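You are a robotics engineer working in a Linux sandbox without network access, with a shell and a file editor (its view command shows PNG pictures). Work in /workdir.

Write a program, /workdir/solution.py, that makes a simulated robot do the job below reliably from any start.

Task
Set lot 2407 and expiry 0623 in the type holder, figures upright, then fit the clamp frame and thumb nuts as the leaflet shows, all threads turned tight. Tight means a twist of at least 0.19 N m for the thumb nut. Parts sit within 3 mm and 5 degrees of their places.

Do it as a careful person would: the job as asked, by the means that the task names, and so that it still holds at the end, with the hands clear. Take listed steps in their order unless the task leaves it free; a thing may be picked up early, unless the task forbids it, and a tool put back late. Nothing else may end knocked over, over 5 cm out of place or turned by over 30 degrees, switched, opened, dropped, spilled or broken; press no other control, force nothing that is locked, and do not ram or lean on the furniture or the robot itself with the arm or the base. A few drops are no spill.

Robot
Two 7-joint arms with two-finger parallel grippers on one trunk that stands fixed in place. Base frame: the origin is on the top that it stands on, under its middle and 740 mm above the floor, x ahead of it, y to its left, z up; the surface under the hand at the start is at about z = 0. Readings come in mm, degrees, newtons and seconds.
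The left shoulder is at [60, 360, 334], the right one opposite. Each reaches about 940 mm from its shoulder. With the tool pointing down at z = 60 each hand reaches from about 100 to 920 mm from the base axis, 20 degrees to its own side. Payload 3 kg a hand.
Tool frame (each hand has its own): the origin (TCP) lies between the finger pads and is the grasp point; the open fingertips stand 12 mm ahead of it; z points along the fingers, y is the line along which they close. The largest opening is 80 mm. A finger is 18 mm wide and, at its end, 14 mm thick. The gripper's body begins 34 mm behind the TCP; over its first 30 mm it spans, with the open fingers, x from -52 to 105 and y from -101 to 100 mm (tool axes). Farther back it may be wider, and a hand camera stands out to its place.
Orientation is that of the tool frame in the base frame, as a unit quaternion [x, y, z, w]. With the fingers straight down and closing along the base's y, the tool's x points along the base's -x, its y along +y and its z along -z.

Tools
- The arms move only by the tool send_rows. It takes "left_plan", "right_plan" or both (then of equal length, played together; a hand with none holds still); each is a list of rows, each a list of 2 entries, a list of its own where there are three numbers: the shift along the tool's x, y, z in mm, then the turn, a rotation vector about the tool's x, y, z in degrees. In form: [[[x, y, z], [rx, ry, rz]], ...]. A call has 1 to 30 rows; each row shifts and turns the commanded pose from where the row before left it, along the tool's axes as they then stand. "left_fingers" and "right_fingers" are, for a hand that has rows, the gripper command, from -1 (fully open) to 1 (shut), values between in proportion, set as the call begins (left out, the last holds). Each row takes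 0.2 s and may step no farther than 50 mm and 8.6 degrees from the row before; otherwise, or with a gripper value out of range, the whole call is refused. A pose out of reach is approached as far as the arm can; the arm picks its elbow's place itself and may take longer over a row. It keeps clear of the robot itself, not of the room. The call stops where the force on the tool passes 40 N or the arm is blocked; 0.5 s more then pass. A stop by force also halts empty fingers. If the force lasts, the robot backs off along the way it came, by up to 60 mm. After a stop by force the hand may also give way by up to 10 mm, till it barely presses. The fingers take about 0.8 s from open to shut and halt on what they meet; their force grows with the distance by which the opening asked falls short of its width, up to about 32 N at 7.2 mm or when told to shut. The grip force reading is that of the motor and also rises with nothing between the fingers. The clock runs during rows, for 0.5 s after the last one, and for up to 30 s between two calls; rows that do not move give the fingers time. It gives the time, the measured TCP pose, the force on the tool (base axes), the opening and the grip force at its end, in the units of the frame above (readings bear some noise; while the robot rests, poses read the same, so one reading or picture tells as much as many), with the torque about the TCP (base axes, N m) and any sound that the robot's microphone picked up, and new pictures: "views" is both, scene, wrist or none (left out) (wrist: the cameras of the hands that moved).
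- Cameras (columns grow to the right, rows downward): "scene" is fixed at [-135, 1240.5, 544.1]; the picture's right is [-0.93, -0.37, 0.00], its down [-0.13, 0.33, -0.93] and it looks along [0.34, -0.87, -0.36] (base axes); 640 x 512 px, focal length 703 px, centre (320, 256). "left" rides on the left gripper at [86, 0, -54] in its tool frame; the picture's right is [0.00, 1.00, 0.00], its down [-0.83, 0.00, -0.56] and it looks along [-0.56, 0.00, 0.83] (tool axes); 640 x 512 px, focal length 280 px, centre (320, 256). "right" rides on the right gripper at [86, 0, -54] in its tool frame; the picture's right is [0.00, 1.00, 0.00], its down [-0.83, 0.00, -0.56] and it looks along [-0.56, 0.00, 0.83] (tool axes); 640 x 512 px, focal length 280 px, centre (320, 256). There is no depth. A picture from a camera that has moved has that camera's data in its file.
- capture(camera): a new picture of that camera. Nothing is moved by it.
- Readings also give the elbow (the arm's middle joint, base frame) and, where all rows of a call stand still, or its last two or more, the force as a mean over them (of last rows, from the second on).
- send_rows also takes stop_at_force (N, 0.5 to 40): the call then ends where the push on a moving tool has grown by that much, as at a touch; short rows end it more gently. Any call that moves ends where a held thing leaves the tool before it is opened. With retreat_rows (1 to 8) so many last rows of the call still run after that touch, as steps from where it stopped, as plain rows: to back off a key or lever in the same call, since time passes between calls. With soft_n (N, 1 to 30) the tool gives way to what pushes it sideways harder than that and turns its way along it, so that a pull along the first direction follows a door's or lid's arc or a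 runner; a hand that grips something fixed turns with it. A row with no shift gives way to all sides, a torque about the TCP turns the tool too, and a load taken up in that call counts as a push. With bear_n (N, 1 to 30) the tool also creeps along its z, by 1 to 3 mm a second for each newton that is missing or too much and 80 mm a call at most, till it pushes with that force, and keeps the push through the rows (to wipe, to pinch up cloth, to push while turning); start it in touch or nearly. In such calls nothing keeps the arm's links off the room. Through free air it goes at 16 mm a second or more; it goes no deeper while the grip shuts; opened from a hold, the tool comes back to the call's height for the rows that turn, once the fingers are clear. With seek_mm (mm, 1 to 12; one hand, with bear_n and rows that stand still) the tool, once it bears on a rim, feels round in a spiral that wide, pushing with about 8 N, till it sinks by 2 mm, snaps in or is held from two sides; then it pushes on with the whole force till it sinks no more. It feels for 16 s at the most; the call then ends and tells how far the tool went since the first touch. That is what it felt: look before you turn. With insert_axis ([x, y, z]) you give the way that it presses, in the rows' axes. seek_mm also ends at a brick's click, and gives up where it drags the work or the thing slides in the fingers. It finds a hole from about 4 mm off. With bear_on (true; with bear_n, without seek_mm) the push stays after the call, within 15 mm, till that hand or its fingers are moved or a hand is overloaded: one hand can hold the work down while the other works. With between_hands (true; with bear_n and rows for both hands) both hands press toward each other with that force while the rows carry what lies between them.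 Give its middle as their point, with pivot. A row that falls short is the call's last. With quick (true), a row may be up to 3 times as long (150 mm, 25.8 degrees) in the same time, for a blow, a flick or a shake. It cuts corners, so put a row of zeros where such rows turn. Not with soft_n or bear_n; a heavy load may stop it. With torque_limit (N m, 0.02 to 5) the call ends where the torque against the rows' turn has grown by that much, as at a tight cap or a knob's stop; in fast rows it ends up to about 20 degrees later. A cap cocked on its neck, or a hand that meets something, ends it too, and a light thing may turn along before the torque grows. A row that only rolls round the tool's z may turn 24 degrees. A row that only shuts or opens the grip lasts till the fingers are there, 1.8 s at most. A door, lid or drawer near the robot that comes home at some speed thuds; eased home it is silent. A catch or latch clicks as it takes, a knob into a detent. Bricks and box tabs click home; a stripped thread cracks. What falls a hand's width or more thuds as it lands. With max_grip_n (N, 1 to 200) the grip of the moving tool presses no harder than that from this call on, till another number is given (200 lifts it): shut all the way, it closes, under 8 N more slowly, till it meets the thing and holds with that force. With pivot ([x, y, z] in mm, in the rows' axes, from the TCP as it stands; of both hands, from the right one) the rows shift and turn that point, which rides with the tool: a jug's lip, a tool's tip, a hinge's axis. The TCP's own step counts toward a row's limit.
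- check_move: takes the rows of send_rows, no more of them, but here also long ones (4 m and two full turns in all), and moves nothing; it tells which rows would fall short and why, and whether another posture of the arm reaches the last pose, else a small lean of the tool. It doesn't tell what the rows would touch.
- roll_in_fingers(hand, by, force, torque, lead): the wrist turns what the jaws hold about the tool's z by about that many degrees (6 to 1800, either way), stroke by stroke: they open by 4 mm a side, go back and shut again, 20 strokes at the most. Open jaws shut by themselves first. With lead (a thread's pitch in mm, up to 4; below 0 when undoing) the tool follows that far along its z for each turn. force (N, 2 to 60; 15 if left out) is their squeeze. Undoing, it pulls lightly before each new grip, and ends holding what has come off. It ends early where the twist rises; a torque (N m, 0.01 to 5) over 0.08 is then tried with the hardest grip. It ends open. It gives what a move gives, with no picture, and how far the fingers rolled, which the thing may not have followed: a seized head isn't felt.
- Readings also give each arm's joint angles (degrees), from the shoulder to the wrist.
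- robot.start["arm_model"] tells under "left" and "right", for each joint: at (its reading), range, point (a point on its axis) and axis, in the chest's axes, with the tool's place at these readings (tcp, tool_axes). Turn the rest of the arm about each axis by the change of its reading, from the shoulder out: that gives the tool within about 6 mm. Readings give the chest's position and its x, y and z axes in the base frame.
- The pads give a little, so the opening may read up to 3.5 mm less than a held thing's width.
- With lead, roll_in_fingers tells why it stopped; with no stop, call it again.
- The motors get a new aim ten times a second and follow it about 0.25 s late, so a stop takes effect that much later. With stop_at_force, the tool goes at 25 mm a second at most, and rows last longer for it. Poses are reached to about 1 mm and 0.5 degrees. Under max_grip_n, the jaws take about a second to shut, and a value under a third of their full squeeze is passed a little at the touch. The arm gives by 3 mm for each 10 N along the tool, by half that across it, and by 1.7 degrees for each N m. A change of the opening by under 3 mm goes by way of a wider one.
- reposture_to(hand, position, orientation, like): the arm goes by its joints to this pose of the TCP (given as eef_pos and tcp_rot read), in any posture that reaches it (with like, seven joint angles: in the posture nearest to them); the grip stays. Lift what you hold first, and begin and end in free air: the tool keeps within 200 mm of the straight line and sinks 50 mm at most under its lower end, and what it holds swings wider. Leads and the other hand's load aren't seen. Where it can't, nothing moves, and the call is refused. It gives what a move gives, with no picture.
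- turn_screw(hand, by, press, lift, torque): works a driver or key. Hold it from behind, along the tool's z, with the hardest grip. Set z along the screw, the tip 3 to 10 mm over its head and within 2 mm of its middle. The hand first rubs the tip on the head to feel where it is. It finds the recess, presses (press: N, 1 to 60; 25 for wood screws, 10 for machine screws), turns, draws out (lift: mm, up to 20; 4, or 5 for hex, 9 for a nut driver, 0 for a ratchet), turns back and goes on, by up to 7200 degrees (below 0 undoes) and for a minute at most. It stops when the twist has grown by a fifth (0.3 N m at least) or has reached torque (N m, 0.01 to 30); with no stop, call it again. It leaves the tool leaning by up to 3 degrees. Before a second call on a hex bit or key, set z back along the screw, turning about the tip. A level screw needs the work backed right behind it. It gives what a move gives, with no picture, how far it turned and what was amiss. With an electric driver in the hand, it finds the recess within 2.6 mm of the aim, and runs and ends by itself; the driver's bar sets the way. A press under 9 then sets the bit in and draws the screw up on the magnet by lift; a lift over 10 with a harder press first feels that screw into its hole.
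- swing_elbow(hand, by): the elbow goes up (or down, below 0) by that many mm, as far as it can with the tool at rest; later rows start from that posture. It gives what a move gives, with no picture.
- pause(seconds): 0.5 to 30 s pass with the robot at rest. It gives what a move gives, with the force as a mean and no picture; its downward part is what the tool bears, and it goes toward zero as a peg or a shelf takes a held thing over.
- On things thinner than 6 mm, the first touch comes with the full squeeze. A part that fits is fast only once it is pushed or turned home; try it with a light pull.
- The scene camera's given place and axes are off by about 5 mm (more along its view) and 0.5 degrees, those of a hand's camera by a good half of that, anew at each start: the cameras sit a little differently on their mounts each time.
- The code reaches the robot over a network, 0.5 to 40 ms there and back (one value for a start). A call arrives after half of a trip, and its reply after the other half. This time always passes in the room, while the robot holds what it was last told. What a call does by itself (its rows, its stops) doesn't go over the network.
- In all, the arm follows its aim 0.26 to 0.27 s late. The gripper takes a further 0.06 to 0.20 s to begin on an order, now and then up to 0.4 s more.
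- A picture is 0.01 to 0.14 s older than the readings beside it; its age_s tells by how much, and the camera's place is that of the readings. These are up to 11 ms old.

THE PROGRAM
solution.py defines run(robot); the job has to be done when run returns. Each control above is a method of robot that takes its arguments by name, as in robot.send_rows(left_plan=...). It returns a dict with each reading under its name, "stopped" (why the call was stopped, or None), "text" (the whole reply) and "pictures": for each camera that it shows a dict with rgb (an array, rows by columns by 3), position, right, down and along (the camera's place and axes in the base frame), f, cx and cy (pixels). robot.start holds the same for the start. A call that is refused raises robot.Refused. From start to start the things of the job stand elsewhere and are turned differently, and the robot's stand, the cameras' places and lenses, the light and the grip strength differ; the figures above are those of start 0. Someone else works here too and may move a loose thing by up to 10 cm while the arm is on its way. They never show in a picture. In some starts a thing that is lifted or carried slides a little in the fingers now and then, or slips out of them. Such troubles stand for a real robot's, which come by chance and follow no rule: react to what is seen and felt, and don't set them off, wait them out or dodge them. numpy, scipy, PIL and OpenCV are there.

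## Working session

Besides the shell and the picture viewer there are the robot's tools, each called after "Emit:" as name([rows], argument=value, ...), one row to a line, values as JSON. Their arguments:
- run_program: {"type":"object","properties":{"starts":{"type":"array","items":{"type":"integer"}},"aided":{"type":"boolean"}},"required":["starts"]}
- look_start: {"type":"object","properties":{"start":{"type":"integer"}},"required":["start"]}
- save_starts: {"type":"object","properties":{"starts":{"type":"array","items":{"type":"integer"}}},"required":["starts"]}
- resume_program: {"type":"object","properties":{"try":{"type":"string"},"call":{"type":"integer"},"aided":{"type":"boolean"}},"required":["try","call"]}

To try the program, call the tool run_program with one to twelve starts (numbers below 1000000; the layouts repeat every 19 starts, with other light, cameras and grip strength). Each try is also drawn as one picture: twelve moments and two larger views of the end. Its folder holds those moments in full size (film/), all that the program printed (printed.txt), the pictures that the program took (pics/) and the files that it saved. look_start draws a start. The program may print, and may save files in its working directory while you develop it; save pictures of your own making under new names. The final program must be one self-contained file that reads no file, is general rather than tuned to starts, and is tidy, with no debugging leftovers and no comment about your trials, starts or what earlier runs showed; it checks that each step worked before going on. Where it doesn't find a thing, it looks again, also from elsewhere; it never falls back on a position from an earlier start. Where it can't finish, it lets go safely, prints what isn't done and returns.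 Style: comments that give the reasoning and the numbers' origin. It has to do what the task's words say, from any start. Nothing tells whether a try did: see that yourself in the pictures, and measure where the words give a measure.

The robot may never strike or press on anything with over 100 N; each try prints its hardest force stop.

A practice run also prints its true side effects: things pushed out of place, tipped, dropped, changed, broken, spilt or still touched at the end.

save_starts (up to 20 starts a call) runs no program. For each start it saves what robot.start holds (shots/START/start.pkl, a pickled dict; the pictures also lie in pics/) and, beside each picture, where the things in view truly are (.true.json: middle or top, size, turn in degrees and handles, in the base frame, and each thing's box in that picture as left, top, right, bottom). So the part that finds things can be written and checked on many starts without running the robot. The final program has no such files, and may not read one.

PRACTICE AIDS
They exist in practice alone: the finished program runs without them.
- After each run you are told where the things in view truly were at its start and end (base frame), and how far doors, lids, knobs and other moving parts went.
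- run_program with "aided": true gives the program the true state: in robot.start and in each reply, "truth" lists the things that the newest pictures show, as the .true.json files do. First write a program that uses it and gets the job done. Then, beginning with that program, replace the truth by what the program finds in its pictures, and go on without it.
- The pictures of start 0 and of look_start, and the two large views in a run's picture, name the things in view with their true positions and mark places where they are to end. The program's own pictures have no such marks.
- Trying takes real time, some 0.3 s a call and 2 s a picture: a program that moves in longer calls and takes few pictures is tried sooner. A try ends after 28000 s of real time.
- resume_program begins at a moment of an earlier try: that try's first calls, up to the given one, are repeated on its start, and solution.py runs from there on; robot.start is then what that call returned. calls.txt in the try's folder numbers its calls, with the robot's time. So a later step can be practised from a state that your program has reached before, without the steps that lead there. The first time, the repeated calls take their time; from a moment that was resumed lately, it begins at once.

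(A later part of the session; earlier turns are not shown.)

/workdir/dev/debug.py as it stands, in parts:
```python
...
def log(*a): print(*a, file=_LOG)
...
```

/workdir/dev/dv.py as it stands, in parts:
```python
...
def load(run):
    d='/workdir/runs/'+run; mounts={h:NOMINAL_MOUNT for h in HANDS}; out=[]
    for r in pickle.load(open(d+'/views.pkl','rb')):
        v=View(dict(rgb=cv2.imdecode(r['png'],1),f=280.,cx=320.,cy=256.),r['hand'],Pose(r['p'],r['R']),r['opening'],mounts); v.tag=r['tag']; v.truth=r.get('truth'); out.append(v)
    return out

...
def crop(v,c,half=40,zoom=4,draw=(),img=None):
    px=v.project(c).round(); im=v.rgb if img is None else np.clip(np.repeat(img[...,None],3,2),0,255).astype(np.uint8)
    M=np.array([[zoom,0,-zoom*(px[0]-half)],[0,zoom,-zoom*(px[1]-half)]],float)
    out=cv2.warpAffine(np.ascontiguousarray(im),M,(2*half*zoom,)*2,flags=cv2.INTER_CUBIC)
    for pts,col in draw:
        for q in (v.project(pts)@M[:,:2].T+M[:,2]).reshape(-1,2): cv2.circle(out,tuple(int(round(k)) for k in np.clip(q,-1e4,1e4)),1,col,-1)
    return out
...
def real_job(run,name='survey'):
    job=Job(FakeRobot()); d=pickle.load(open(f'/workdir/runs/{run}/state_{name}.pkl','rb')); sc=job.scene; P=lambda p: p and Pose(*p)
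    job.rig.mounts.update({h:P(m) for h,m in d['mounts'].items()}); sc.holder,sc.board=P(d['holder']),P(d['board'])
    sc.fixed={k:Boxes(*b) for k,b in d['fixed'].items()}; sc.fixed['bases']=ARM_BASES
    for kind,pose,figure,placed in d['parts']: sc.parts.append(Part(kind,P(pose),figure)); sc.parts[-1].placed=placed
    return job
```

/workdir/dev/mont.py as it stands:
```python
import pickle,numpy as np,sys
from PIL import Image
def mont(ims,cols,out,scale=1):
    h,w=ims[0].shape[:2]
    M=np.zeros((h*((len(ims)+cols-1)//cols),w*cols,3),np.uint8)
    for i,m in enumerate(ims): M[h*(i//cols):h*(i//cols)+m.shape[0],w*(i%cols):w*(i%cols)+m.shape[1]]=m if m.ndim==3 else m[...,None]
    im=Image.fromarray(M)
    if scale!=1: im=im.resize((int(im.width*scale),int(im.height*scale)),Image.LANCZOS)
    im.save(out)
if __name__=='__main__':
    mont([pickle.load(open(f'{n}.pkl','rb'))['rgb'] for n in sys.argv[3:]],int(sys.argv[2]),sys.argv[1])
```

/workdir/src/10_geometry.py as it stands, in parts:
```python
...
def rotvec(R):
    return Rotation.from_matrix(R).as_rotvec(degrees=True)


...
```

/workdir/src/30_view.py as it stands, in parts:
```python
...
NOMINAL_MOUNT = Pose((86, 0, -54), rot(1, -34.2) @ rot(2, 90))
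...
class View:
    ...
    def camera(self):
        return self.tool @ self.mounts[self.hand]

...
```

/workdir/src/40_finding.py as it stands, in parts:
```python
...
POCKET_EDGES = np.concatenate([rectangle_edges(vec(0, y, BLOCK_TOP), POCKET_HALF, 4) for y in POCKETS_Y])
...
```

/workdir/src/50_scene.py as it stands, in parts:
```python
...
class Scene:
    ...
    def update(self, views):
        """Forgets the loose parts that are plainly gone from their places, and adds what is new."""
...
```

Emit:
run_program(starts=[38,44,51,55,48,49,50,53], aided=true)

```text
start 38: the program ran to its end; ended at 1094 s after 490 calls; force stops 0; side effects: code zero on the floor; picture: runs/023_start38/film.png
truly, at the start (base frame, mm): figure two type middle [386.0, 184.0, 14.0], turned -125.0 degrees; figure four type middle [227.0, 213.0, 22.0], turned -2.0 degrees; figure zero type middle [401.0, 280.0, 14.0], turned -17.0 degrees; figure seven type middle [170.0, 504.0, 14.0], turned 48.0 degrees; figure zero type middle [223.0, 257.0, 22.0], turned 45.0 degrees; figure six type middle [365.0, 111.0, 14.0], turned -60.0 degrees; figure two type middle [329.0, 43.0, 14.0], turned 81.0 degrees; figure three type middle [454.0, 389.0, 14.0], turned 172.0 degrees; blue clamp frame middle [445.0, -112.0, 18.0], turned -100.0 degrees; thumb nut middle [220.0, -104.0, 9.0], turned -9.0 degrees; thumb nut middle [269.0, -35.0, 9.0], turned -95.0 degrees; code leaflet middle [588.0, 256.0, 133.0], turned -90.0 degrees; figure one type middle [390.0, 441.0, 22.0], turned -90.0 degrees; type board middle [365.0, 425.0, 7.0], turned -90.0 degrees; figure five type middle [340.0, 441.0, 22.0], turned -90.0 degrees; figure eight type middle [340.0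, 345.0, 22.0], turned -90.0 degrees
truly, at the end (base frame, mm): figure two type middle [260.0, 223.0, 34.0], turned -90.0 degrees; figure four type middle [260.0, 203.0, 34.0], turned -90.0 degrees; figure zero type middle [260.0, 184.0, 34.0], turned -90.0 degrees; figure seven type middle [260.0, 166.0, 34.0], turned -90.0 degrees; figure six type middle [365.0, 111.0, 14.0], turned -60.0 degrees; figure two type middle [329.0, 43.0, 14.0], turned 81.0 degrees; figure three type middle [454.0, 389.0, 14.0], turned 172.0 degrees; blue clamp frame middle [445.0, -112.0, 18.0], turned -100.0 degrees; thumb nut middle [220.0, -104.0, 9.0], turned -9.0 degrees; thumb nut middle [269.0, -35.0, 9.0], turned -95.0 degrees; frame rest middle [445.0, -112.0, 7.0], turned -100.0 degrees; code leaflet middle [588.0, 256.0, 133.0], turned -90.0 degrees; figure eight type middle [340.0, 345.0, 22.0], turned -90.0 degrees; type board middle [365.0, 425.0, 7.0], turned -90.0 degrees; figure one type middle [390.0, 441.0, 22.0], turned -90.0 degrees; figure five type middle [340.0, 441.0, 22.0], turned -90.0 degrees
figure 2 in pocket 1: the type is not seen in its place
figure 2 in pocket 1: the type is not seen in its place
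figure 2 in pocket 1: the type is not seen in its place
figure 4 in pocket 2: the type is not seen in its place
figure 0 in pocket 3: the type is not seen in its place
figure 7 in pocket 4: the type is not seen in its place
figure 0 in pocket 5: the right arm does not get there
parking: the place is out of reach
parking: the place is out of reach
parking: the place is out of reach
undone ['figure 0 in pocket 5', 'figure 6 in pocket 6', 'figure 2 in pocket 7', 'figure 3 in pocket 8', 'proofreading the code', 'the clamp frame', 'the thumb nut at the LOT end', 'the thumb nut at the EXP end']

start 44: the program ran to its end; ended at 1669 s after 602 calls; force stops 1, the hardest at 41 N; side effects: none; picture: runs/023_start44/film.png
truly, at the start (base frame, mm): figure two type middle [280.0, 229.0, 14.0], turned -52.0 degrees; figure four type middle [329.0, 176.0, 14.0], turned -134.0 degrees; figure zero type middle [394.0, -270.0, 14.0], turned -35.0 degrees; figure seven type middle [329.0, -325.0, 14.0], turned 113.0 degrees; figure zero type middle [305.0, -189.0, 14.0], turned 8.0 degrees; figure six type middle [267.0, -60.0, 7.0], turned -33.0 degrees; figure two type middle [126.0, 193.0, 14.0], turned 177.0 degrees; figure three type middle [263.0, -157.0, 14.0], turned -39.0 degrees; blue clamp frame middle [283.0, -498.0, 18.0], turned -71.0 degrees; thumb nut middle [128.0, -258.0, 9.0], turned -4.0 degrees; thumb nut middle [284.0, -250.0, 9.0], turned -102.0 degrees; code leaflet middle [545.0, -175.0, 133.0], turned -91.0 degrees; figure one type middle [364.0, -5.0, 22.0], turned -85.0 degrees; frame rest middle [283.0, -498.0, 7.0], turned -71.0 degrees; figure eight type middle [322.0, -105.0, 22.0], turned -85.0 degrees; type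 board middle [340.0, -23.0, 7.0], turned -85.0 degrees
truly, at the end (base frame, mm): figure two type middle [210.0, -128.0, 34.0], turned -90.0 degrees; figure four type middle [210.0, -147.0, 34.0], turned -90.0 degrees; figure zero type middle [210.0, -216.0, 34.0], turned 90.0 degrees; figure seven type middle [210.0, -185.0, 34.0], turned -90.0 degrees; figure zero type middle [210.0, -166.0, 34.0], turned 89.0 degrees; figure six type middle [210.0, -234.0, 34.0], turned -90.0 degrees; figure two type middle [210.0, -254.0, 34.0], turned -90.0 degrees; figure three type middle [210.0, -273.0, 34.0], turned -90.0 degrees; blue clamp frame middle [210.0, -199.0, 36.0], turned 90.0 degrees; thumb nut middle [128.0, -258.0, 9.0], turned -4.0 degrees; thumb nut middle [210.0, -82.0, 49.0], turned -95.0 degrees
figure 6 in pocket 6: the fingers met something on their way in
figure 6 in pocket 6: the fingers met something on their way in
figure 6 in pocket 6: the fingers did not close on the type as they should
figure 3 in pocket 8: the left arm does not get there
figure 3 in pocket 8: the left arm does not get there
figure 3 in pocket 8: the type is not where it was
figure 3 in pocket 8: the right arm does not get there
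figure 3 in pocket 8: the right arm does not get there
the clamp frame: stopped (right hand): the force on the tool passed its limit at 41 N (the readings are from after the stop); the commanded pose is now the measured one
the thumb nut at the EXP end: there is no way to take hold of the nut
the thumb nut at the EXP end: there is no way to take hold of the nut
the thumb nut at the EXP end: there is no way to take hold of the nut
the thumb nut at the EXP end: there is no way to take hold of the nut
the thumb nut at the EXP end: there is no way to take hold of the nut
the thumb nut at the EXP end: there is no way to take hold of the nut
the thumb nut at the EXP end: there is no way to take hold of the nut
the thumb nut at the EXP end: there is no way to take hold of the nut
the thumb nut at the EXP end: there is no way to take hold of the nut
the thumb nut at the EXP end: there is no way to take hold of the nut
the thumb nut at the EXP end: there is no way to take hold of the nut
the thumb nut at the EXP end: there is no way to take hold of the nut
the thumb nut at the EXP end: there is no way to take hold of the nut
the thumb nut at the EXP end: there is no way to take hold of the nut
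undone ['the thumb nut at the EXP end']

start 51: the program ran to its end; ended at 1454 s after 620 calls; force stops 2, the hardest at 40 N; side effects: none; picture: runs/023_start51/film.png
truly, at the start (base frame, mm): figure two type middle [383.0, 156.0, 14.0], turned -108.0 degrees; figure four type middle [350.0, 15.0, 14.0], turned 97.0 degrees; figure zero type middle [458.0, 281.0, 14.0], turned -34.0 degrees; figure seven type middle [187.0, 323.0, 14.0], turned -140.0 degrees; figure zero type middle [168.0, 191.0, 10.0], turned 41.0 degrees; figure six type middle [217.0, 269.0, 7.0], turned 64.0 degrees; figure two type middle [323.0, -112.0, 14.0], turned 98.0 degrees; figure three type middle [323.0, 119.0, 14.0], turned -52.0 degrees; blue clamp frame middle [326.0, -293.0, 18.0], turned -95.0 degrees; thumb nut middle [301.0, 10.0, 9.0], turned -79.0 degrees; thumb nut middle [69.0, -110.0, 9.0], turned -179.0 degrees; code leaflet middle [545.0, 0.0, 133.0], turned -94.0 degrees; frame rest middle [326.0, -293.0, 7.0], turned -95.0 degrees; figure one type middle [340.0, 291.0, 22.0], turned -90.0 degrees; type brush middle [585.0, 520.0, 17.0], turned -100.0 degrees; type board middle [315.0, 275.0, 7.0], turned -90.0 degrees
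truly, at the end (base frame, mm): figure two type middle [210.0, 73.0, 34.0], turned -89.0 degrees; figure four type middle [210.0, 54.0, 34.0], turned -90.0 degrees; figure zero type middle [210.0, 34.0, 34.0], turned 90.0 degrees; figure seven type middle [210.0, 15.0, 34.0], turned -90.0 degrees; figure zero type middle [210.0, -15.0, 34.0], turned 90.0 degrees; figure six type middle [210.0, -35.0, 34.0], turned -90.0 degrees; figure two type middle [210.0, -54.0, 34.0], turned -90.0 degrees; figure three type middle [210.0, -73.0, 34.0], turned -90.0 degrees; blue clamp frame middle [210.0, 0.0, 36.0], turned -90.0 degrees; thumb nut middle [210.0, 118.0, 49.0], turned 75.0 degrees; thumb nut middle [210.0, -118.0, 49.0], turned 178.0 degrees
figure 7 in pocket 4: the right arm does not get there
figure 7 in pocket 4: the left arm does not get there
figure 0 in pocket 5: stopped in row 7 (right hand): the held thing left the tool; the commanded pose is now the measured one
figure 0 in pocket 5: stopped in row 4 (right hand): the force on the tool passed its limit at 40 N (the readings are from after the stop); the commanded pose is now the measured one
figure 0 in pocket 5: stopped in row 4 (right hand): the force on the tool passed its limit at 40 N (the readings are from after the stop); the commanded pose is now the measured one
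figure 0 in pocket 5: stopped in row 7 (right hand): the held thing left the tool; the commanded pose is now the measured one
figure 0 in pocket 5: the type has slipped
figure 6 in pocket 6: stopped in row 6 (left hand): the arm was blocked (hand on something outside); the commanded pose is now the measured one
figure 6 in pocket 6: the type has slipped
figure 2 in pocket 7: stopped (left hand): the held thing left the tool; the commanded pose is now the measured one
undone []

start 55: the program ran to its end; ended at 907 s after 396 calls; force stops 0; side effects: none; picture: runs/023_start55/film.png
truly, at the start (base frame, mm): figure two type middle [350.0, -55.0, 14.0], turned 91.0 degrees; figure four type middle [190.0, 105.0, 7.0], turned 141.0 degrees; figure zero type middle [371.0, 9.0, 14.0], turned 106.0 degrees; figure seven type middle [538.0, 294.0, 14.0], turned -160.0 degrees; figure zero type middle [193.0, 250.0, 14.0], turned -21.0 degrees; figure six type middle [388.0, -32.0, 14.0], turned -153.0 degrees; figure two type middle [195.0, 190.0, 14.0], turned 72.0 degrees; figure three type middle [323.0, 46.0, 14.0], turned 152.0 degrees; blue clamp frame middle [396.0, -291.0, 18.0], turned -106.0 degrees; thumb nut middle [130.0, -118.0, 9.0], turned -6.0 degrees; thumb nut middle [404.0, -83.0, 9.0], turned -23.0 degrees; code leaflet middle [607.0, -56.0, 133.0], turned -90.0 degrees; frame rest middle [396.0, -291.0, 7.0], turned -106.0 degrees; figure one type middle [390.0, 241.0, 22.0], turned -90.0 degrees; type board middle [365.0, 225.0, 7.0], turned -90.0 degrees; figure five type middle [340.0, 241.0, 22.0], turned -90.0 degrees
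truly, at the end (base frame, mm): figure two type middle [260.0, 23.0, 34.0], turned -90.0 degrees; figure four type middle [260.0, 3.0, 34.0], turned -90.0 degrees; figure zero type middle [260.0, -16.0, 34.0], turned 90.0 degrees; figure seven type middle [260.0, -34.0, 34.0], turned -90.0 degrees; figure zero type middle [260.0, -66.0, 34.0], turned -90.0 degrees; figure six type middle [260.0, -85.0, 34.0], turned -90.0 degrees; figure two type middle [260.0, -104.0, 34.0], turned -90.0 degrees; figure three type middle [260.0, -123.0, 34.0], turned -90.0 degrees; blue clamp frame middle [260.0, -50.0, 36.0], turned -90.0 degrees; thumb nut middle [260.0, -168.0, 49.0], turned 31.0 degrees; thumb nut middle [260.0, 68.0, 49.0], turned -24.0 degrees
figure 2 in pocket 1: the type has slipped
figure 7 in pocket 4: stopped (left hand): the held thing left the tool; the commanded pose is now the measured one
undone []

start 48: the program ran to its end; ended at 904 s after 399 calls; force stops 0; side effects: none; picture: runs/023_start48/film.png
truly, at the start (base frame, mm): figure two type middle [199.0, 208.0, 14.0], turned 46.0 degrees; figure four type middle [363.0, 7.0, 14.0], turned -150.0 degrees; figure zero type middle [307.0, 30.0, 7.0], turned 25.0 degrees; figure seven type middle [452.0, 36.0, 14.0], turned 54.0 degrees; figure zero type middle [362.0, 81.0, 14.0], turned -177.0 degrees; figure six type middle [187.0, -35.0, 7.0], turned 100.0 degrees; figure two type middle [329.0, 360.0, 14.0], turned -167.0 degrees; figure three type middle [481.0, 236.0, 14.0], turned -98.0 degrees; blue clamp frame middle [348.0, -353.0, 18.0], turned -117.0 degrees; thumb nut middle [150.0, -138.0, 9.0], turned -115.0 degrees; thumb nut middle [385.0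, -131.0, 9.0], turned 129.0 degrees; code leaflet middle [594.0, -79.0, 133.0], turned -92.0 degrees; frame rest middle [348.0, -353.0, 7.0], turned -117.0 degrees; figure one type middle [390.0, 241.0, 22.0], turned -90.0 degrees; type brush middle [635.0, 470.0, 17.0], turned -100.0 degrees; figure five type middle [340.0, 241.0, 22.0], turned -90.0 degrees
truly, at the end (base frame, mm): figure two type middle [260.0, -104.0, 34.0], turned -90.0 degrees; figure four type middle [260.0, 4.0, 34.0], turned -90.0 degrees; figure zero type middle [260.0, -66.0, 34.0], turned 90.0 degrees; figure seven type middle [260.0, -35.0, 34.0], turned -90.0 degrees; figure zero type middle [260.0, -16.0, 34.0], turned -90.0 degrees; figure six type middle [260.0, -85.0, 34.0], turned -90.0 degrees; figure two type middle [260.0, 22.0, 34.0], turned -90.0 degrees; figure three type middle [260.0, -123.0, 34.0], turned -89.0 degrees; blue clamp frame middle [260.0, -51.0, 36.0], turned -90.0 degrees; thumb nut middle [260.0, -168.0, 49.0], turned 176.0 degrees; thumb nut middle [260.0, 68.0, 49.0], turned 131.0 degrees
undone []

start 49: the program ran to its end; ended at 867 s after 387 calls; force stops 0; side effects: none; picture: runs/023_start49/film.png
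truly, at the start (base frame, mm): figure two type middle [190.0, 146.0, 7.0], turned -38.0 degrees; figure four type middle [185.0, 317.0, 14.0], turned -175.0 degrees; figure zero type middle [377.0, 289.0, 14.0], turned -17.0 degrees; figure seven type middle [406.0, 168.0, 14.0], turned -110.0 degrees; figure zero type middle [452.0, 152.0, 14.0], turned 15.0 degrees; figure six type middle [268.0, 469.0, 14.0], turned -60.0 degrees; figure two type middle [365.0, 113.0, 14.0], turned -80.0 degrees; figure three type middle [166.0, 230.0, 14.0], turned 88.0 degrees; blue clamp frame middle [353.0, -50.0, 18.0], turned -119.0 degrees; thumb nut middle [97.0, -2.0, 9.0], turned -174.0 degrees; thumb nut middle [134.0, -221.0, 9.0], turned -161.0 degrees; code leaflet middle [599.0, 271.0, 133.0], turned -94.0 degrees; figure one type middle [390.0, 441.0, 22.0], turned -90.0 degrees; type board middle [365.0, 425.0, 7.0], turned -90.0 degrees; figure five type middle [340.0, 441.0, 22.0], turned -90.0 degrees; figure eight type middle [340.0, 345.0, 22.0], turned -90.0 degrees
truly, at the end (base frame, mm): figure two type middle [260.0, 96.0, 34.0], turned -90.0 degrees; figure four type middle [260.0, 203.0, 34.0], turned -90.0 degrees; figure zero type middle [260.0, 184.0, 34.0], turned -91.0 degrees; figure seven type middle [260.0, 166.0, 34.0], turned -90.0 degrees; figure zero type middle [260.0, 134.0, 34.0], turned -91.0 degrees; figure six type middle [260.0, 116.0, 34.0], turned -90.0 degrees; figure two type middle [260.0, 222.0, 34.0], turned -90.0 degrees; figure three type middle [260.0, 78.0, 34.0], turned -90.0 degrees; blue clamp frame middle [260.0, 150.0, 36.0], turned -90.0 degrees; thumb nut middle [260.0, 268.0, 49.0], turned -151.0 degrees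; thumb nut middle [260.0, 32.0, 49.0], turned -75.0 degrees
figure 7 in pocket 4: the right arm does not get there
undone []

start 50: the program ran to its end; ended at 1236 s after 564 calls; force stops 1, the hardest at 40 N; side effects: none; picture: runs/023_start50/film.png
truly, at the start (base frame, mm): figure two type middle [433.0, 88.0, 14.0], turned -171.0 degrees; figure four type middle [340.0, 509.0, 14.0], turned -19.0 degrees; figure zero type middle [339.0, 200.0, 14.0], turned 4.0 degrees; figure seven type middle [168.0, 313.0, 14.0], turned 148.0 degrees; figure zero type middle [202.0, 236.0, 14.0], turned -109.0 degrees; figure six type middle [256.0, 349.0, 14.0], turned -81.0 degrees; figure two type middle [307.0, 140.0, 7.0], turned -138.0 degrees; figure three type middle [438.0, 185.0, 14.0], turned 129.0 degrees; blue clamp frame middle [334.0, -192.0, 18.0], turned -74.0 degrees; thumb nut middle [300.0, -21.0, 9.0], turned 125.0 degrees; code leaflet middle [584.0, 15.0, 133.0], turned -92.0 degrees; frame rest middle [334.0, -192.0, 7.0], turned -74.0 degrees; figure one type middle [390.0, 341.0, 22.0], turned -90.0 degrees; type brush middle [635.0, 570.0, 17.0], turned -100.0 degrees; type board middle [365.0, 325.0, 7.0], turned -90.0 degrees; figure five type middle [340.0, 341.0, 22.0], turned -90.0 degrees
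truly, at the end (base frame, mm): figure two type middle [260.0, 123.0, 34.0], turned -90.0 degrees; figure four type middle [260.0, 104.0, 34.0], turned -90.0 degrees; figure zero type middle [260.0, 85.0, 34.0], turned -90.0 degrees; figure seven type middle [260.0, 66.0, 34.0], turned -90.0 degrees; figure zero type middle [260.0, 34.0, 34.0], turned 90.0 degrees; figure six type middle [260.0, 15.0, 34.0], turned -90.0 degrees; figure two type middle [260.0, -4.0, 34.0], turned -90.0 degrees; figure three type middle [260.0, -23.0, 34.0], turned -90.0 degrees; blue clamp frame middle [260.0, 50.0, 36.0], turned -90.0 degrees; thumb nut middle [260.0, 168.0, 49.0], turned -118.0 degrees; thumb nut middle [260.0, -68.0, 49.0], turned -100.0 degrees
figure 7 in pocket 4: the right arm does not get there
figure 7 in pocket 4: the type is not where it was
figure 0 in pocket 5: the right arm does not get there
figure 0 in pocket 5: the right arm does not get there
figure 0 in pocket 5: the left arm does not get there
figure 0 in pocket 5: the left arm does not get there
figure 0 in pocket 5: the right arm does not get there
figure 6 in pocket 6: the right arm does not get there
figure 6 in pocket 6: the right arm does not get there
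figure 6 in pocket 6: the type is not seen in its place
figure 2 in pocket 7: stopped (right hand): the held thing left the tool; the commanded pose is now the measured one
undone []

start 53: the program ran to its end; ended at 912 s after 408 calls; force stops 1, the hardest at 40 N; side effects: none; picture: runs/023_start53/film.png
truly, at the start (base frame, mm): figure two type middle [263.0, 264.0, 14.0], turned -91.0 degrees; figure four type middle [229.0, 172.0, 22.0], turned -21.0 degrees; figure zero type middle [521.0, 338.0, 14.0], turned 75.0 degrees; figure seven type middle [425.0, 78.0, 14.0], turned 132.0 degrees; figure zero type middle [447.0, 271.0, 14.0], turned -23.0 degrees; figure six type middle [211.0, 432.0, 14.0], turned 143.0 degrees; figure three type middle [237.0, 322.0, 14.0], turned -29.0 degrees; blue clamp frame middle [289.0, -262.0, 18.0], turned -102.0 degrees; thumb nut middle [308.0, 0.0, 9.0], turned -47.0 degrees; thumb nut middle [377.0, 0.0, 9.0], turned -27.0 degrees; code leaflet middle [588.0, 29.0, 133.0], turned -85.0 degrees; figure one type middle [390.0, 341.0, 22.0], turned -90.0 degrees; type brush middle [635.0, 570.0, 17.0], turned -100.0 degrees; figure five type middle [340.0, 341.0, 22.0], turned -90.0 degrees; type board middle [365.0, 325.0, 7.0], turned -90.0 degrees; figure eight type middle [340.0, 245.0, 22.0], turned -90.0 degrees
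truly, at the end (base frame, mm): figure two type middle [260.0, 123.0, 34.0], turned -90.0 degrees; figure four type middle [260.0, 104.0, 34.0], turned -90.0 degrees; figure zero type middle [260.0, 34.0, 34.0], turned 90.0 degrees; figure seven type middle [260.0, 66.0, 34.0], turned -90.0 degrees; figure zero type middle [260.0, 84.0, 34.0], turned 90.0 degrees; figure six type middle [260.0, 15.0, 34.0], turned -90.0 degrees; figure two type middle [260.0, -4.0, 34.0], turned -90.0 degrees; figure three type middle [260.0, -23.0, 34.0], turned -90.0 degrees; blue clamp frame middle [260.0, 50.0, 36.0], turned -90.0 degrees; thumb nut middle [260.0, -68.0, 49.0], turned -30.0 degrees; thumb nut middle [260.0, 168.0, 49.0], turned 65.0 degrees
withdrawing the hands: the left arm does not get there
withdrawing the hands: the right arm does not get there
figure 6 in pocket 6: the right arm does not get there
figure 6 in pocket 6: the right arm does not get there
undone []
```

```bash
cd /workdir && grep -av 'photo\|offset\|turn 1[12][0-9]' runs/023_start38/log.txt | sed -n '22,200p' | cut -c1-260 | grep -av '^confirm' | tail -75
```

```text
TROUBLE the type is not seen in its place
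#93 STATE before3
LOOSE type 3 [456. 391.  13.] [-0.  0.  1.]; type 0 [400. 280.  13.] [-0.  0.  1.]; type 7 [169. 505.  13.] [-0. -0.  1.]; nut None [ 219. -103.   12.] [ 0. -0.  1.]; type 2 [329.  43.  13.] [0. 0. 1.]; type 6 [365. 111.  13.] [-0.  0.  1.]; type 0 [223. 257. 
== figure 2 in pocket 1
fit plans 1.5 right [260. 223.  33.] lean 0
gripped 15.5 25.1 [-0.1  -0.23 -0.6 ]
in hand [0.9 0.9] [-2.25 -0.15  1.25] 15.5
sits type 2 0.93 [-0.64 -0.07 -1.79] [ 0.11 -1.09  0.04] 2.0
== figure 4 in pocket 2
fit plans 0.8 right [225. 212.  21.] lean 0
gripped 15.7 24.8 [-0.98  0.01 -0.7 ]
in hand [0.91 0.91] [-1.37 -0.13  0.93] 15.6
#126 t321.9 send_rows {'seek_mm': 2.5, 'bear_n': 8, 'insert_axis': [-1.0340965631075993e-05, 1.0963516357896416e-05, 0.9999999998864332]} p [260.3 202.9  46.3] F [-0.3  0.6  1.3] T [-0.01  0.    0.  ] gap 15.6 | the right tool went since the first touch: [-0.2
sits type 4 0.79 [-0.82 -0.    2.59] [ 0.   -0.61 -0.03] 2.7
TROUBLE the type is not seen in its place
#129 STATE before4
LOOSE type 3 [456. 391.  13.] [-0.  0.  1.]; type 0 [400. 280.  13.] [-0.  0.  1.]; type 7 [170. 506.  13.] [-0. -0.  1.]; nut None [ 219. -103.   12.] [ 0. -0.  1.]; type 2 [329.  43.  13.] [0. 0. 1.]; type 6 [365. 111.  13.] [-0.  0.  1.]; type 0 [223. 257. 
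== figure 4 in pocket 2
fit plans 0.8 right [261. 204.  33.] lean 0
gripped 15.4 25.2 [0.22 0.47 0.3 ]
in hand [0.92 0.92] [-1.47 -0.07  1.14] 15.4
#147 t380.4 send_rows {'seek_mm': 2.5, 'bear_n': 8, 'insert_axis': [-1.5718610273027518e-05, -5.44969318789858e-06, 0.9999999998616131]} p [259.7 202.3  45.4] F [ 0.8 -0.9  1.2] T [-0.06 -0.03 -0.02] gap 15.4 | the right tool went since the first touch: [-2.7,
sits type 4 0.71 [-0.7  -0.    1.91] [ 0.   -0.53 -0.02] 2.0
== figure 0 in pocket 3
fit plans 0.8 right [400. 280.  13.] lean 0
gripped 15.5 25.5 [-0.96  0.46  0.  ]
in hand [0.89 0.9 ] [-0.98 -0.09  0.18] 15.5
#163 t411.6 send_rows {'seek_mm': 2.5, 'bear_n': 8, 'insert_axis': [-4.423491818833188e-06, -7.895746934486936e-06, 0.9999999999590451]} p [260.1 186.4  45.2] F [-0.4  0.5  0.7] T [-0.06  0.03 -0.01] gap 15.5 | the right tool went since the first touch: [-0.7,
sits type 0 0.69 [-0.78 -0.    2.4 ] [ 0.   -0.59 -0.02] 2.5
TROUBLE the type is not seen in its place
#166 STATE before5
LOOSE type 3 [456. 391.  13.] [-0.  0.  1.]; type 7 [169. 507.  13.] [-0. -0.  1.]; nut None [ 219. -103.   12.] [ 0. -0.  1.]; type 2 [330.  43.  13.] [0. 0. 1.]; type 6 [365. 111.  13.] [-0.  0.  1.]; type 0 [223. 257.  21.] [ 0. -0.  1.]; nut None [269. -35
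== figure 0 in pocket 3
fit plans 0.7 right [260. 185.  33.] lean 0
gripped 15.6 24.9 [ 0.86 -0.08  0.9 ]
in hand [0.91 0.91] [-0.54 -0.01  0.47] 15.6
#184 t469.8 send_rows {'seek_mm': 2.5, 'bear_n': 8, 'insert_axis': [-9.414688537708736e-06, -3.87047227583535e-05, 0.9999999992066542]} p [260.5 185.1  44.9] F [-0.3  0.3  0.5] T [ 0.01 -0.05  0.01] gap 15.6 | the right tool went since the first touch: [-1.5, 
sits type 0 0.81 [-0.84 -0.    1.93] [ 0.   -0.64 -0.03] 2.1
== figure 7 in pocket 4
fit plans 6.2 left [169. 507.  13.] lean 30
REFUSED reposture_to [ 24. -46. -39. 154. -23.  72.  35.] [ 29. -64. -98. 163. -68.  86.  39.] reposture_to was refused: it found no way there; nothing moved
REFUSED reposture_to [ 24. -51. -66. 159. -43.  76.  35.] [ 29. -64. -98. 163. -68.  86.  39.] reposture_to was refused: it found no way there; nothing moved
REFUSED reposture_to [ 25. -53. -81. 161. -53.  77.  35.] [ 29. -64. -98. 163. -68.  86.  39.] reposture_to was refused: it found no way there; nothing moved
gripped 14.9 25.4 [-0.79 -1.13  0.35]
REFUSED reposture_to [  76.   21. -116.  172.   22.   52.  -23.] [ 38. -16.  -2. 152.  -6.  52. -18.] reposture_to was refused: it found no way there; nothing moved
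REFUSED reposture_to [  76.   21. -116.  172.   22.   52.  -23.] [ 57.   3. -59. 162.   8.  52. -20.] reposture_to was refused: it found no way there; nothing moved
in hand [0.91 0.91] [1.15 0.03 0.01] 14.9
#207 t518.9 send_rows {'seek_mm': 2.5, 'bear_n': 8, 'insert_axis': [-0.49999150288869454, -1.613611979549411e-05, 0.8660303093880317]} p [259.7 160.3  48.1] F [0.1 0.4 1.6] T [0.03 0.   0.02] gap 14.9 | the left tool went since the first touch: [-2.7, -3.8, -1
sits type 7 0.53 [-0.41  0.05 -0.17] [-0.1  -0.79 -0.08] 0.3
TROUBLE the type is not seen in its place
#210 STATE before6
LOOSE type 3 [456. 391.  13.] [-0.  0.  1.]; nut None [ 220. -104.   12.] [ 0. -0.  1.]; type 2 [329.  43.  13.] [0. 0. 1.]; type 6 [364. 111.  13.] [-0.  0.  1.]; type 0 [223. 257.  21.] [-0. -0.  1.]; nut None [269. -35.  12.] [-0.  0.  1.]; type 7 [260. 165
== figure 7 in pocket 4
fit plans 0.7 right [260. 165.  33.] lean 0
gripped 15.6 25.2 [ 0.15 -0.18  1.  ]
in hand [0.93 0.93] [-1.16 -0.09  1.47] 15.6
sits type 7 0.72 [-0.77 -0.    1.96] [ 0.   -0.58 -0.02] 2.1
== figure 0 in pocket 5
fit plans
move plan type 0 [223.23 256.64  21.  ] [-0. -0.  1.] None
drag plan type 0 [223.23 256.64  21.  ] (np.float64(9.6), 'right', 20.0, array([-65.78, -23.94,   0.  ]), 0)
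gripped 14.0 25.1 [ 0.04  0.22 -0.6 ]
SHUN right [157.64 233.08  27.  ] -14 [-0.  0. -1.] [ 55.  42.  24. 111. -30.  33. -66.]
TROUBLE the right arm does not get there
#238 STATE before7
TROUBLE in recovery: the place is out of reach
TROUBLE in recovery: the place is out of reach
TROUBLE in recovery: the place is out of reach
LOOSE type 3 [456. 391.  13.] [-0.  0.  1.]; nut None [ 220. -104.   12.] [ 0. -0.  1.]; type 2 [329.  43.  13.] [0. 0. 1.]; type 6 [364. 111.  13.] [-0.  0.  1.]; nut None [269. -35.  12.] [-0.  0.  1.];
== figure 0 in pocket 5
== figure 0 in pocket 5
== figure 0 in pocket 5
== figure 0 in pocket 5
== figure 0 in pocket 5
== figure 0 in pocket 5
```

View /workdir/runs/023_start38/film.png

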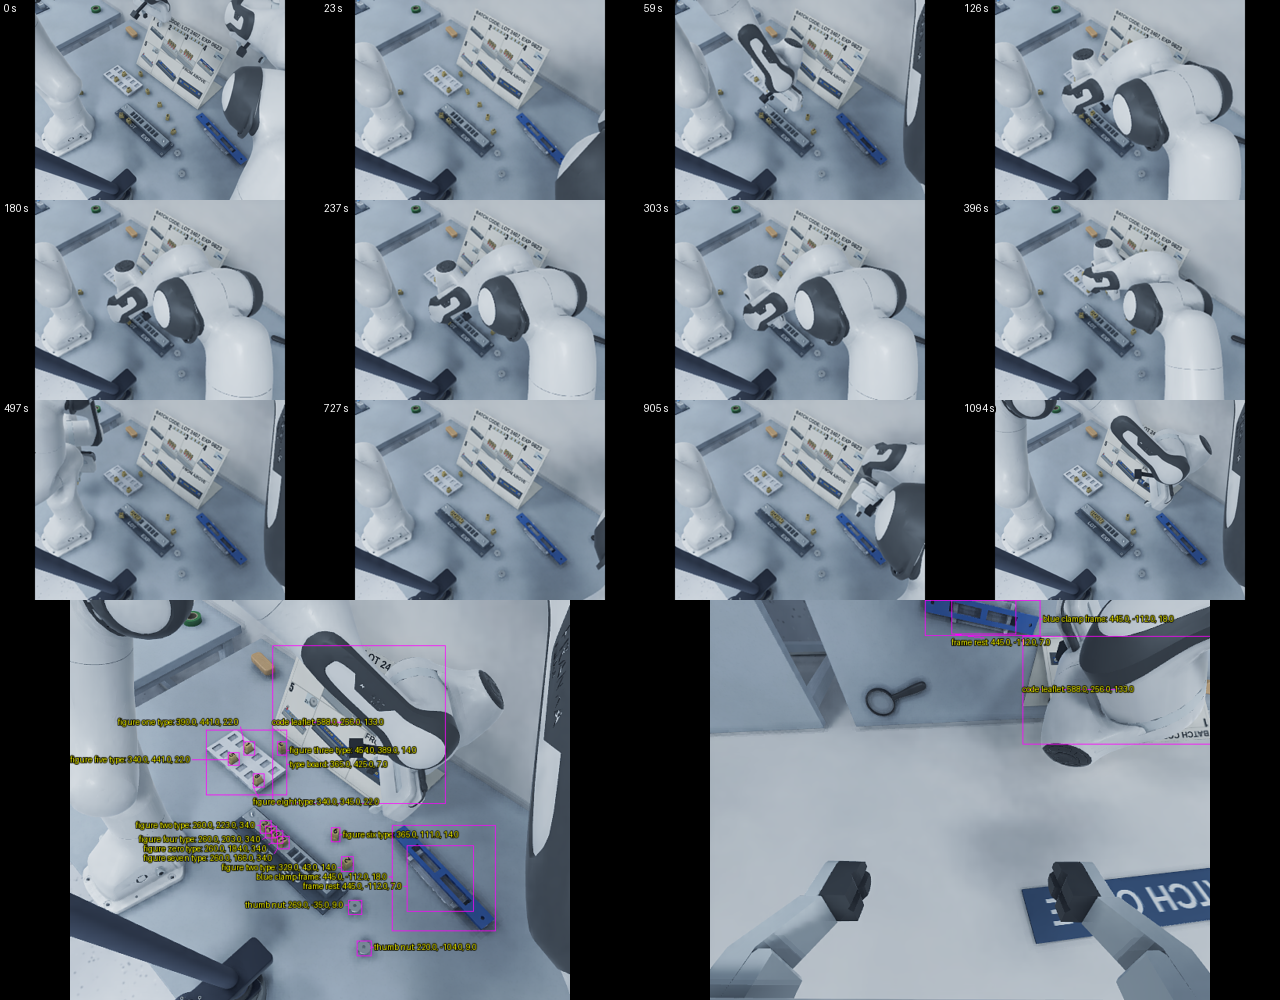

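```bash
cd /workdir && for d in runs/023_*; do echo $d; grep -a 'calibrated\|^PARTS' $d/log.txt | cut -c1-100; done; grep -a '^#.*photo' runs/023_start38/log.txt | head -16 | tr '\n' ';'; python - <<'E'
import sys; sys.path.insert(0,'/workdir/dev')
from dv import *
for run in ('023_start38','023_start44','023_start51','023_start55'):
    job=real_job(run)
    for h,m in job.rig.mounts.items(): print(run,h,m.p-NOMINAL_MOUNT.p,rotvec(m.R@NOMINAL_MOUNT.R.T))
V=load('023_start38'); job=real_job('023_start38'); V[0].mounts.update(job.rig.mounts); H=job.scene.holder
mont([crop(v,H((0,0,32)),160,1.5.__int__()+0,[(H(POCKET_EDGES[:,0]),(255,0,0))]) for v in V[8:14]],3,'/tmp/v/a.png')
for v in V[8:14]: print(v.hand,v.tool.p,v.camera.R[:,2],round(v.tool.yaw))
E
```

```text
runs/023_start38
calibrated right [259.97 149.9    0.  ] 0.15 0.95
calibrated left [263.78 153.58  -0.  ] 0.03 0.62
PARTS [261.88 151.74   0.  ] 0.08982377082663842 
runs/023_start44
calibrated right [ 209.96 -199.97   -0.  ] -0.12 0.99
calibrated left [ 209.71 -199.98   -0.  ] -0.13 0.9
PARTS [ 209.84 -199.97    0.  ] -0.12541570999138166 
runs/023_start48
calibrated right [259.85 -50.12  -0.  ] 0.03 0.94
calibrated left [260.  -49.9   0. ] -0.06 0.97
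PARTS [259.93 -50.01   0.  ] -0.010234087658828809 
runs/023_start49
calibrated right [260.15 150.01   0.  ] 0.0 0.98
calibrated left [260.03 150.04  -0.  ] 0.05 0.89
PARTS [260.09 150.02   0.  ] 0.02424531540383379 
runs/023_start50
calibrated right [259.97  49.84  -0.  ] -0.05 0.98
calibrated left [259.95  49.85   0.  ] -0.0 0.97
PARTS [259.96  49.84   0.  ] -0.02638220724271552 
runs/023_start51
calibrated right [209.99   0.01   0.  ] 0.07 0.93
calibrated left [210.19   0.01  -0.  ] -0.01 0.96
PARTS [210.09   0.01   0.  ] 0.031187546544954283 
runs/023_start53
calibrated right [259.81  50.    -0.  ] -0.07 0.96
calibrated left [259.8   50.02   0.  ] -0.05 0.92
PARTS [259.81  50.01   0.  ] -0.061906920318214605 
runs/023_start55
calibrated right [259.96 -50.04  -0.  ] 0.03 0.92
calibrated left [260.09 -50.03  -0.  ] -0.13 0.96
PARTS [260.02 -50.03   0.  ] -0.05262147708768708 
#6 photo 0 left t9.3;#9 photo 1 left t14.2;#11 photo 2 left t16.4;#13 photo 3 left t18.8;#16 photo 4 right t23.4;#19 photo 5 right t28.4;#21 photo 6 right t30.6;#23 photo 7 right t32.9;#25 photo 8 right t46.3;#27 photo 9 right t49.7;#29 photo 10 right t53.2;#32 photo 11 left t59.6;#34 photo 12 left t62.6;#36 photo 13 left t65.8;#40 photo 14 right t105.0;#46 photo 15 right t116.4;023_start38 left [ 0.78  0.26 -2.05] [ 0.33  0.06 -0.14]
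023_start38 right [-6.61  0.19  4.08] [ 0.22  0.1  -0.1 ]
023_start44 left [-2.5  -2.58  2.92] [-0.13 -0.24 -0.07]
023_start44 right [ 2.54  2.02 -1.43] [0.1  0.19 0.33]
023_start51 left [ 2.12  2.72 -1.77] [-0.19  0.11  0.44]
023_start51 right [-0.1  -1.41  3.44] [ 0.11 -0.28 -0.25]
023_start55 left [-3.66 -0.31  3.03] [-0.14 -0.15  0.19]
023_start55 right [-2.53  1.91 -1.76] [-0.12 -0.19 -0.2 ]
right [287.2 205.8  97.1] [ 0.24  0.   -0.97] -180
right [261.4 157.5 102.2] [ 0.    0.56 -0.83] -90
right [248.2 105.3 100.8] [-0.41  0.01 -0.91] 0
left [287.4 205.9  97.3] [ 0.25 -0.   -0.97] 180
left [261.5 142.5 100.7] [-0.   -0.41 -0.91] 90
left [248.  105.6 100.6] [-0.41  0.   -0.91] 0
```

View /tmp/v/a.png

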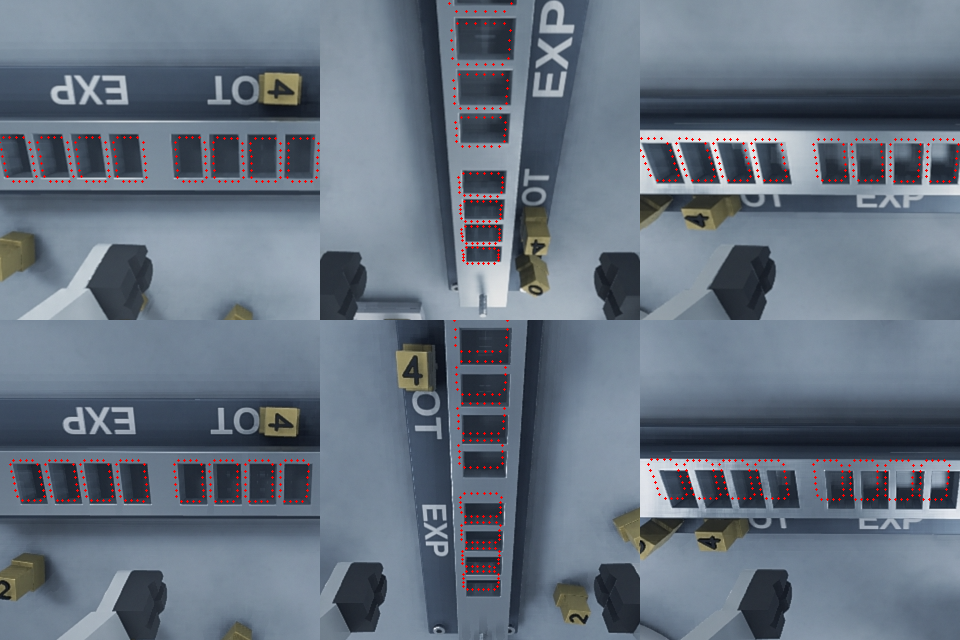

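```bash
cd /workdir && cat > dev/lg.sh <<'E'
#!/bin/bash
# usage: lg.sh run from to
grep -av 'photo\|offset\|  turn \|^confirm\|STATE\|^REFUSED' runs/$1/log.txt | sed -e "s/np.float64//g; s/'insert_axis': \[[^]]*\]//; s/; C=M//; s/(the readings are from after the stop)//" | awk "/$2/{f=1} f; /$3/{if(f)exit}" | grep -av '^LOOSE' | cut -c1-${4:-230}
E
chmod +x dev/lg.sh; dev/lg.sh 023_start44 'figure 6 in' 'thumb nut at the EXP'
```

```text
== figure 6 in pocket 6
move plan type None [267.76 -60.13   6.9 ] [-0.84  0.54  0.  ] ((3.4), 'left', 16.0, array([ 310., -330.,    0.]), [15, 15], 90)
#126 t280.2 send_rows {'stop_at_force': 6} p [265.6 -58.5  28.1] F [ 0.4 -0.7  1.4] T [-0.02  0.    0.01] gap 21.7 | stopped in row 6 (left hand): the force on the tool changed by as much as was asked; the commanded pose now lies 
TROUBLE the fingers met something on their way in
== figure 6 in pocket 6
move plan type None [267.51 -59.65   6.9 ] [-0.84  0.54 -0.  ] ((3.7), 'left', 16.0, array([ 310., -330.,    0.]), [20, 20], 90)
#137 t307.7 send_rows {'stop_at_force': 6} p [266.6 -58.8  28.6] F [ 0.7 -0.1  0.7] T [-0.02 -0.01  0.01] gap 22.2 | stopped in row 7 (left hand): the force on the tool changed by as much as was asked; the commanded pose now lies 
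TROUBLE the fingers met something on their way in
== figure 6 in pocket 6
move plan type None [267.88 -59.9    6.9 ] [-0.84  0.54 -0.  ] ((3.4), 'left', 16.0, array([ 310., -330.,    0.]), [15, 15], 90)
#148 t337.3 send_rows {'stop_at_force': 6} p [263.2 -56.9  17.8] F [-0.1 -0.3 -0.5] T [-0.01  0.03 -0.01] gap 22.2 | stopped in row 15 (left hand): the force on the tool changed by as much as was asked; the commanded pose now lies
gripped 21.3 21.9 [-0.49  0.34 -2.2 ]
TROUBLE the fingers did not close on the type as they should
== figure 6 in pocket 6
move plan type None [267.17 -59.96   6.9 ] [-0.84  0.54 -0.  ] ((6.6), 'left', 16.0, array([ 325., -180.,    0.]), [15, 40], 65)
gripped 15.3 21.9 [ 0.46 -0.11 -0.33]
in hand [0. 0.] [0. 0. 0.] 15.3
#168 t387.7 send_rows {'stop_at_force': 3} p [ 326.6 -180.2   27.3] F [-0.5 -0.1  0.7] T [-0.03  0.01 -0.01] gap 15.3 | stopped in row 21 (left hand): the force on the tool changed by as much as was asked; the commanded pose now l
== figure 6 in pocket 6
move plan type None [ 331.21 -182.73    6.9 ] [-0.86  0.52 -0.  ] ((7.3), 'left', 16.0, array([ 340., -375.,    0.]), [10, 61], 19)
gripped 15.6 21.9 [0.77 0.52 0.63]
in hand [0.88 0.88] [-0.26 -0.    0.19] 15.6
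#184 t422.4 send_rows {'stop_at_force': 3} p [ 340.  -375.9   28.3] F [0.3 0.3 1.1] T [ 0.    0.02 -0.02] gap 15.6 | stopped in row 9 (left hand): the force on the tool changed by as much as was asked; the commanded pose now lies 
== figure 6 in pocket 6
fit plans 1.5 left [ 340. -375.   13.] lean 0
gripped 15.5 21.6 [-0.06 -0.05  0.  ]
in hand [0.91 0.9 ] [-1.64 -0.04  0.86] 15.5
sits type 6 0.94 [-0.4   0.09  0.13] [-0.23 -0.11 -0.05] 0.2
== figure 2 in pocket 7
fit plans
move plan type 2 [126.44 193.72  13.  ] [ 0. -0.  1.] ((1.9), 'right', 14.0, array([265., 135.,   0.]), [5, 5], 0)
gripped 13.9 22.3 [ 0.48 -0.5   0.05]
in hand [0.87 0.87] [ 0.33  0.   -0.68] 13.9
#216 t504.3 send_rows {'stop_at_force': 3} p [264.7 135.   18.2] F [0.3 0.1 0.1] T [ 0.02 -0.01  0.  ] gap 13.9 | stopped in row 8 (right hand): the force on the tool changed by as much as was asked; the commanded pose now lies on
== figure 2 in pocket 7
fit plans 3.5 left [265. 135.  13.] lean 15
gripped 15.8 22.1 [-0.55  0.66  0.26]
in hand [0.88 0.88] [-1.15 -0.23  0.46] 15.8
sits type 2 0.97 [0.43 0.02 0.33] [-0.01  0.33 -0.  ] 0.4
== figure 3 in pocket 8
fit plans 4.8 left [ 263. -158.   13.] lean 15
gripped 15.5 21.3 [ 0.41 -0.23  0.11]
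SHUN left [ 209.68 -272.12   47.9 ] -90 [-0.   -0.26 -0.97] [  48.   36.   25.  113.  -25.   21. -181.]
TROUBLE the left arm does not get there
in hand [0.92 0.92] [ 1.25 -0.28 -1.52] 15.5
#248 t566.8 send_rows {'stop_at_force': 3} p [ 262.4 -157.2   27.9] F [-0.9 -0.8 -0.5] T [0.05 0.   0.02] gap 15.5 | stopped in row 8 (left hand): the force on the tool changed by as much as was asked; the commanded pose now lies 
== figure 3 in pocket 8
fit plans 4.9 left [ 264. -157.   13.] lean 15
gripped 15.6 21.5 [ 0.22  0.34 -0.06]
SHUN left [ 209.68 -271.47   47.9 ] 90 [-0.   -0.26 -0.97] [ 50.  36.  23. 113. -22.  20.  -3.]
TROUBLE the left arm does not get there
in hand [0.95 0.95] [ 1.28 -0.33 -1.61] 15.6
#269 t606.2 send_rows {'stop_at_force': 3} p [ 265.5 -157.7   27.5] F [1.  0.7 0.2] T [0.   0.03 0.  ] gap 15.6 | stopped in row 8 (left hand): the force on the tool changed by as much as was asked; the commanded pose now lies on 
== figure 3 in pocket 8
fit plans 8.9 right [ 265. -158.   13.] lean 15
TROUBLE the type is not where it was
== figure 3 in pocket 8
fit plans 7.9 right [ 322. -153.   13.] lean 15
gripped 15.5 21.9 [-0.36 -0.2   0.21]
SHUN right [ 209.68 -271.39   47.6 ] -90 [-0.   -0.26 -0.97] [  18.   11.   30.  158.  147.  -28. -190.]
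TROUBLE the right arm does not get there
in hand [0.94 0.94] [-1.45 -0.01  0.9 ] 15.5
#305 t684.7 send_rows {'stop_at_force': 3} p [ 322.7 -153.1   27.6] F [ 0.1 -0.3  0.4] T [-0.02 -0.01 -0.02] gap 15.5 | stopped in row 10 (right hand): the force on the tool changed by as much as was asked; the commanded pose now 
== figure 3 in pocket 8
fit plans 9.5 right [ 324. -153.   13.] lean 15
gripped 15.7 22.3 [-0.1  -0.33  0.44]
SHUN right [ 209.68 -271.93   47.5 ] 90 [-0.   -0.26 -0.97] [ 12.  11.  37. 158. 144. -29.  -7.]
TROUBLE the right arm does not get there
in hand [0.96 0.96] [ 0.95  0.03 -1.13] 15.7
#330 t732.7 send_rows {'stop_at_force': 3} p [ 324.9 -154.9   27.8] F [ 0.  -0.2  0.5] T [-0.02 -0.02 -0.01] gap 15.7 | stopped in row 8 (right hand): the force on the tool changed by as much as was asked; the commanded pose now l
== figure 3 in pocket 8
fit plans
move plan type 3 [ 324.95 -154.98   13.  ] [-0.  0.  1.] ((2.3), 'left', 14.0, array([ 310., -330.,    0.]), [0, 0], 0)
gripped 13.7 21.9 [ 0.58  0.94 -0.2 ]
in hand [0.89 0.89] [ 0.62 -0.44 -0.92] 13.7
#351 t804.7 send_rows {'stop_at_force': 3} p [ 309.8 -329.8   18. ] F [-0.4  0.6  0.1] T [0.   0.02 0.01] gap 13.7 | stopped in row 8 (left hand): the force on the tool changed by as much as was asked; the commanded pose now lies 
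== figure 3 in pocket 8
fit plans 4.5 left [ 310. -329.   13.] lean 30
gripped 15.6 22.5 [ 0.55 -0.06 -0.2 ]
in hand [0.88 0.88] [ 2.14 -0.27 -1.7 ] 15.6
sits type 3 0.91 [ 0.05  0.07 -1.14] [-0.05  0.1  -0.01] 1.2
== proofreading the code
sits type 2 0.93 [ 0.49 -0.37  0.42] [ 0.59  0.34 -0.03] 0.6
sits type 4 0.95 [-0.07 -0.3   1.04] [ 0.84 -0.2   0.09] 1.2
sits type 0 0.98 [-0.16 -0.18  1.42] [ 0.47 -0.35 -0.27] 1.5
sits type 7 0.9 [-0.01 -0.06  1.92] [ 0.03 -0.12 -0.  ] 1.9
sits type 0 0.89 [ 0.12 -0.11 -0.56] [0.22 0.25 0.  ] 0.6
sits type 6 0.9 [-0.15  0.15  0.78] [-0.04 -0.13  0.01] 0.8
sits type 2 0.95 [-0.03 -0.1   1.09] [ 0.39 -0.04  0.06] 1.1
sits type 3 0.92 [ 0.12 -0.19  0.01] [0.23 0.22 0.01] 0.1
== the clamp frame
fit plans 6.8 right [ 283. -499.   18.] lean 0
#377 t853.0 reposture_to {'hand': 'right', 'position': [373.13878282175324, -491.077501629157, 93.72951607839013], 'orientation': [0.7671826102785252, -0.6308339873182185, 0.11403647321802486, -0.021794625631580848], 'like': [12.7
TROUBLE stopped (right hand): the force on the tool passed its limit at 41 N ; the commanded pose is now the measured one
== the clamp frame
fit plans 6.4 right [ 283. -498.   18.] lean 0
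gripped 35.8 21.5 [-0.62  0.12  0.3 ]
in hand [0.47 0.47] [-0.44  0.01  0.08] 35.8
sits frame None 0.83 [-0.06  1.08 -0.57] [ 0.23 -0.03  0.01] 1.1
== the thumb nut at the LOT end
fit plans 1.6 left [ 285. -250.   12.] lean 0
gripped 25.1 22.4 [-0.51  0.46 -0.2 ]
in hand [0.82 0.82] [ 0.75 -0.44 -0.33] 25.1
#450 t1057.7 send_rows {'torque_limit': 0.15, 'left_fingers': 1.0} p [210.3 -82.3  59.3] F [0.4 0.5 0.5] T [ 0.03 -0.07 -0.09] gap 25.0 | stops so far: 1, the hardest at 41 N stopped in row 4 (left hand): the torque grew by the am
#456 t1073.0 send_rows {'torque_limit': 0.24, 'left_fingers': 1.0} p [210.4 -82.8  56.3] F [-0.9  0.1  0.7] T [ 0.07 -0.16  0.1 ] gap 24.8 | stops so far: 1, the hardest at 41 N stopped in row 10 (left hand): the torque grew by th
   tight after 2305.7040022491756
sits nut None 0.65 [-0.16 -0.02  0.53] [-0.09 -0.28 -0.  ] 0.6
== the thumb nut at the EXP end
```

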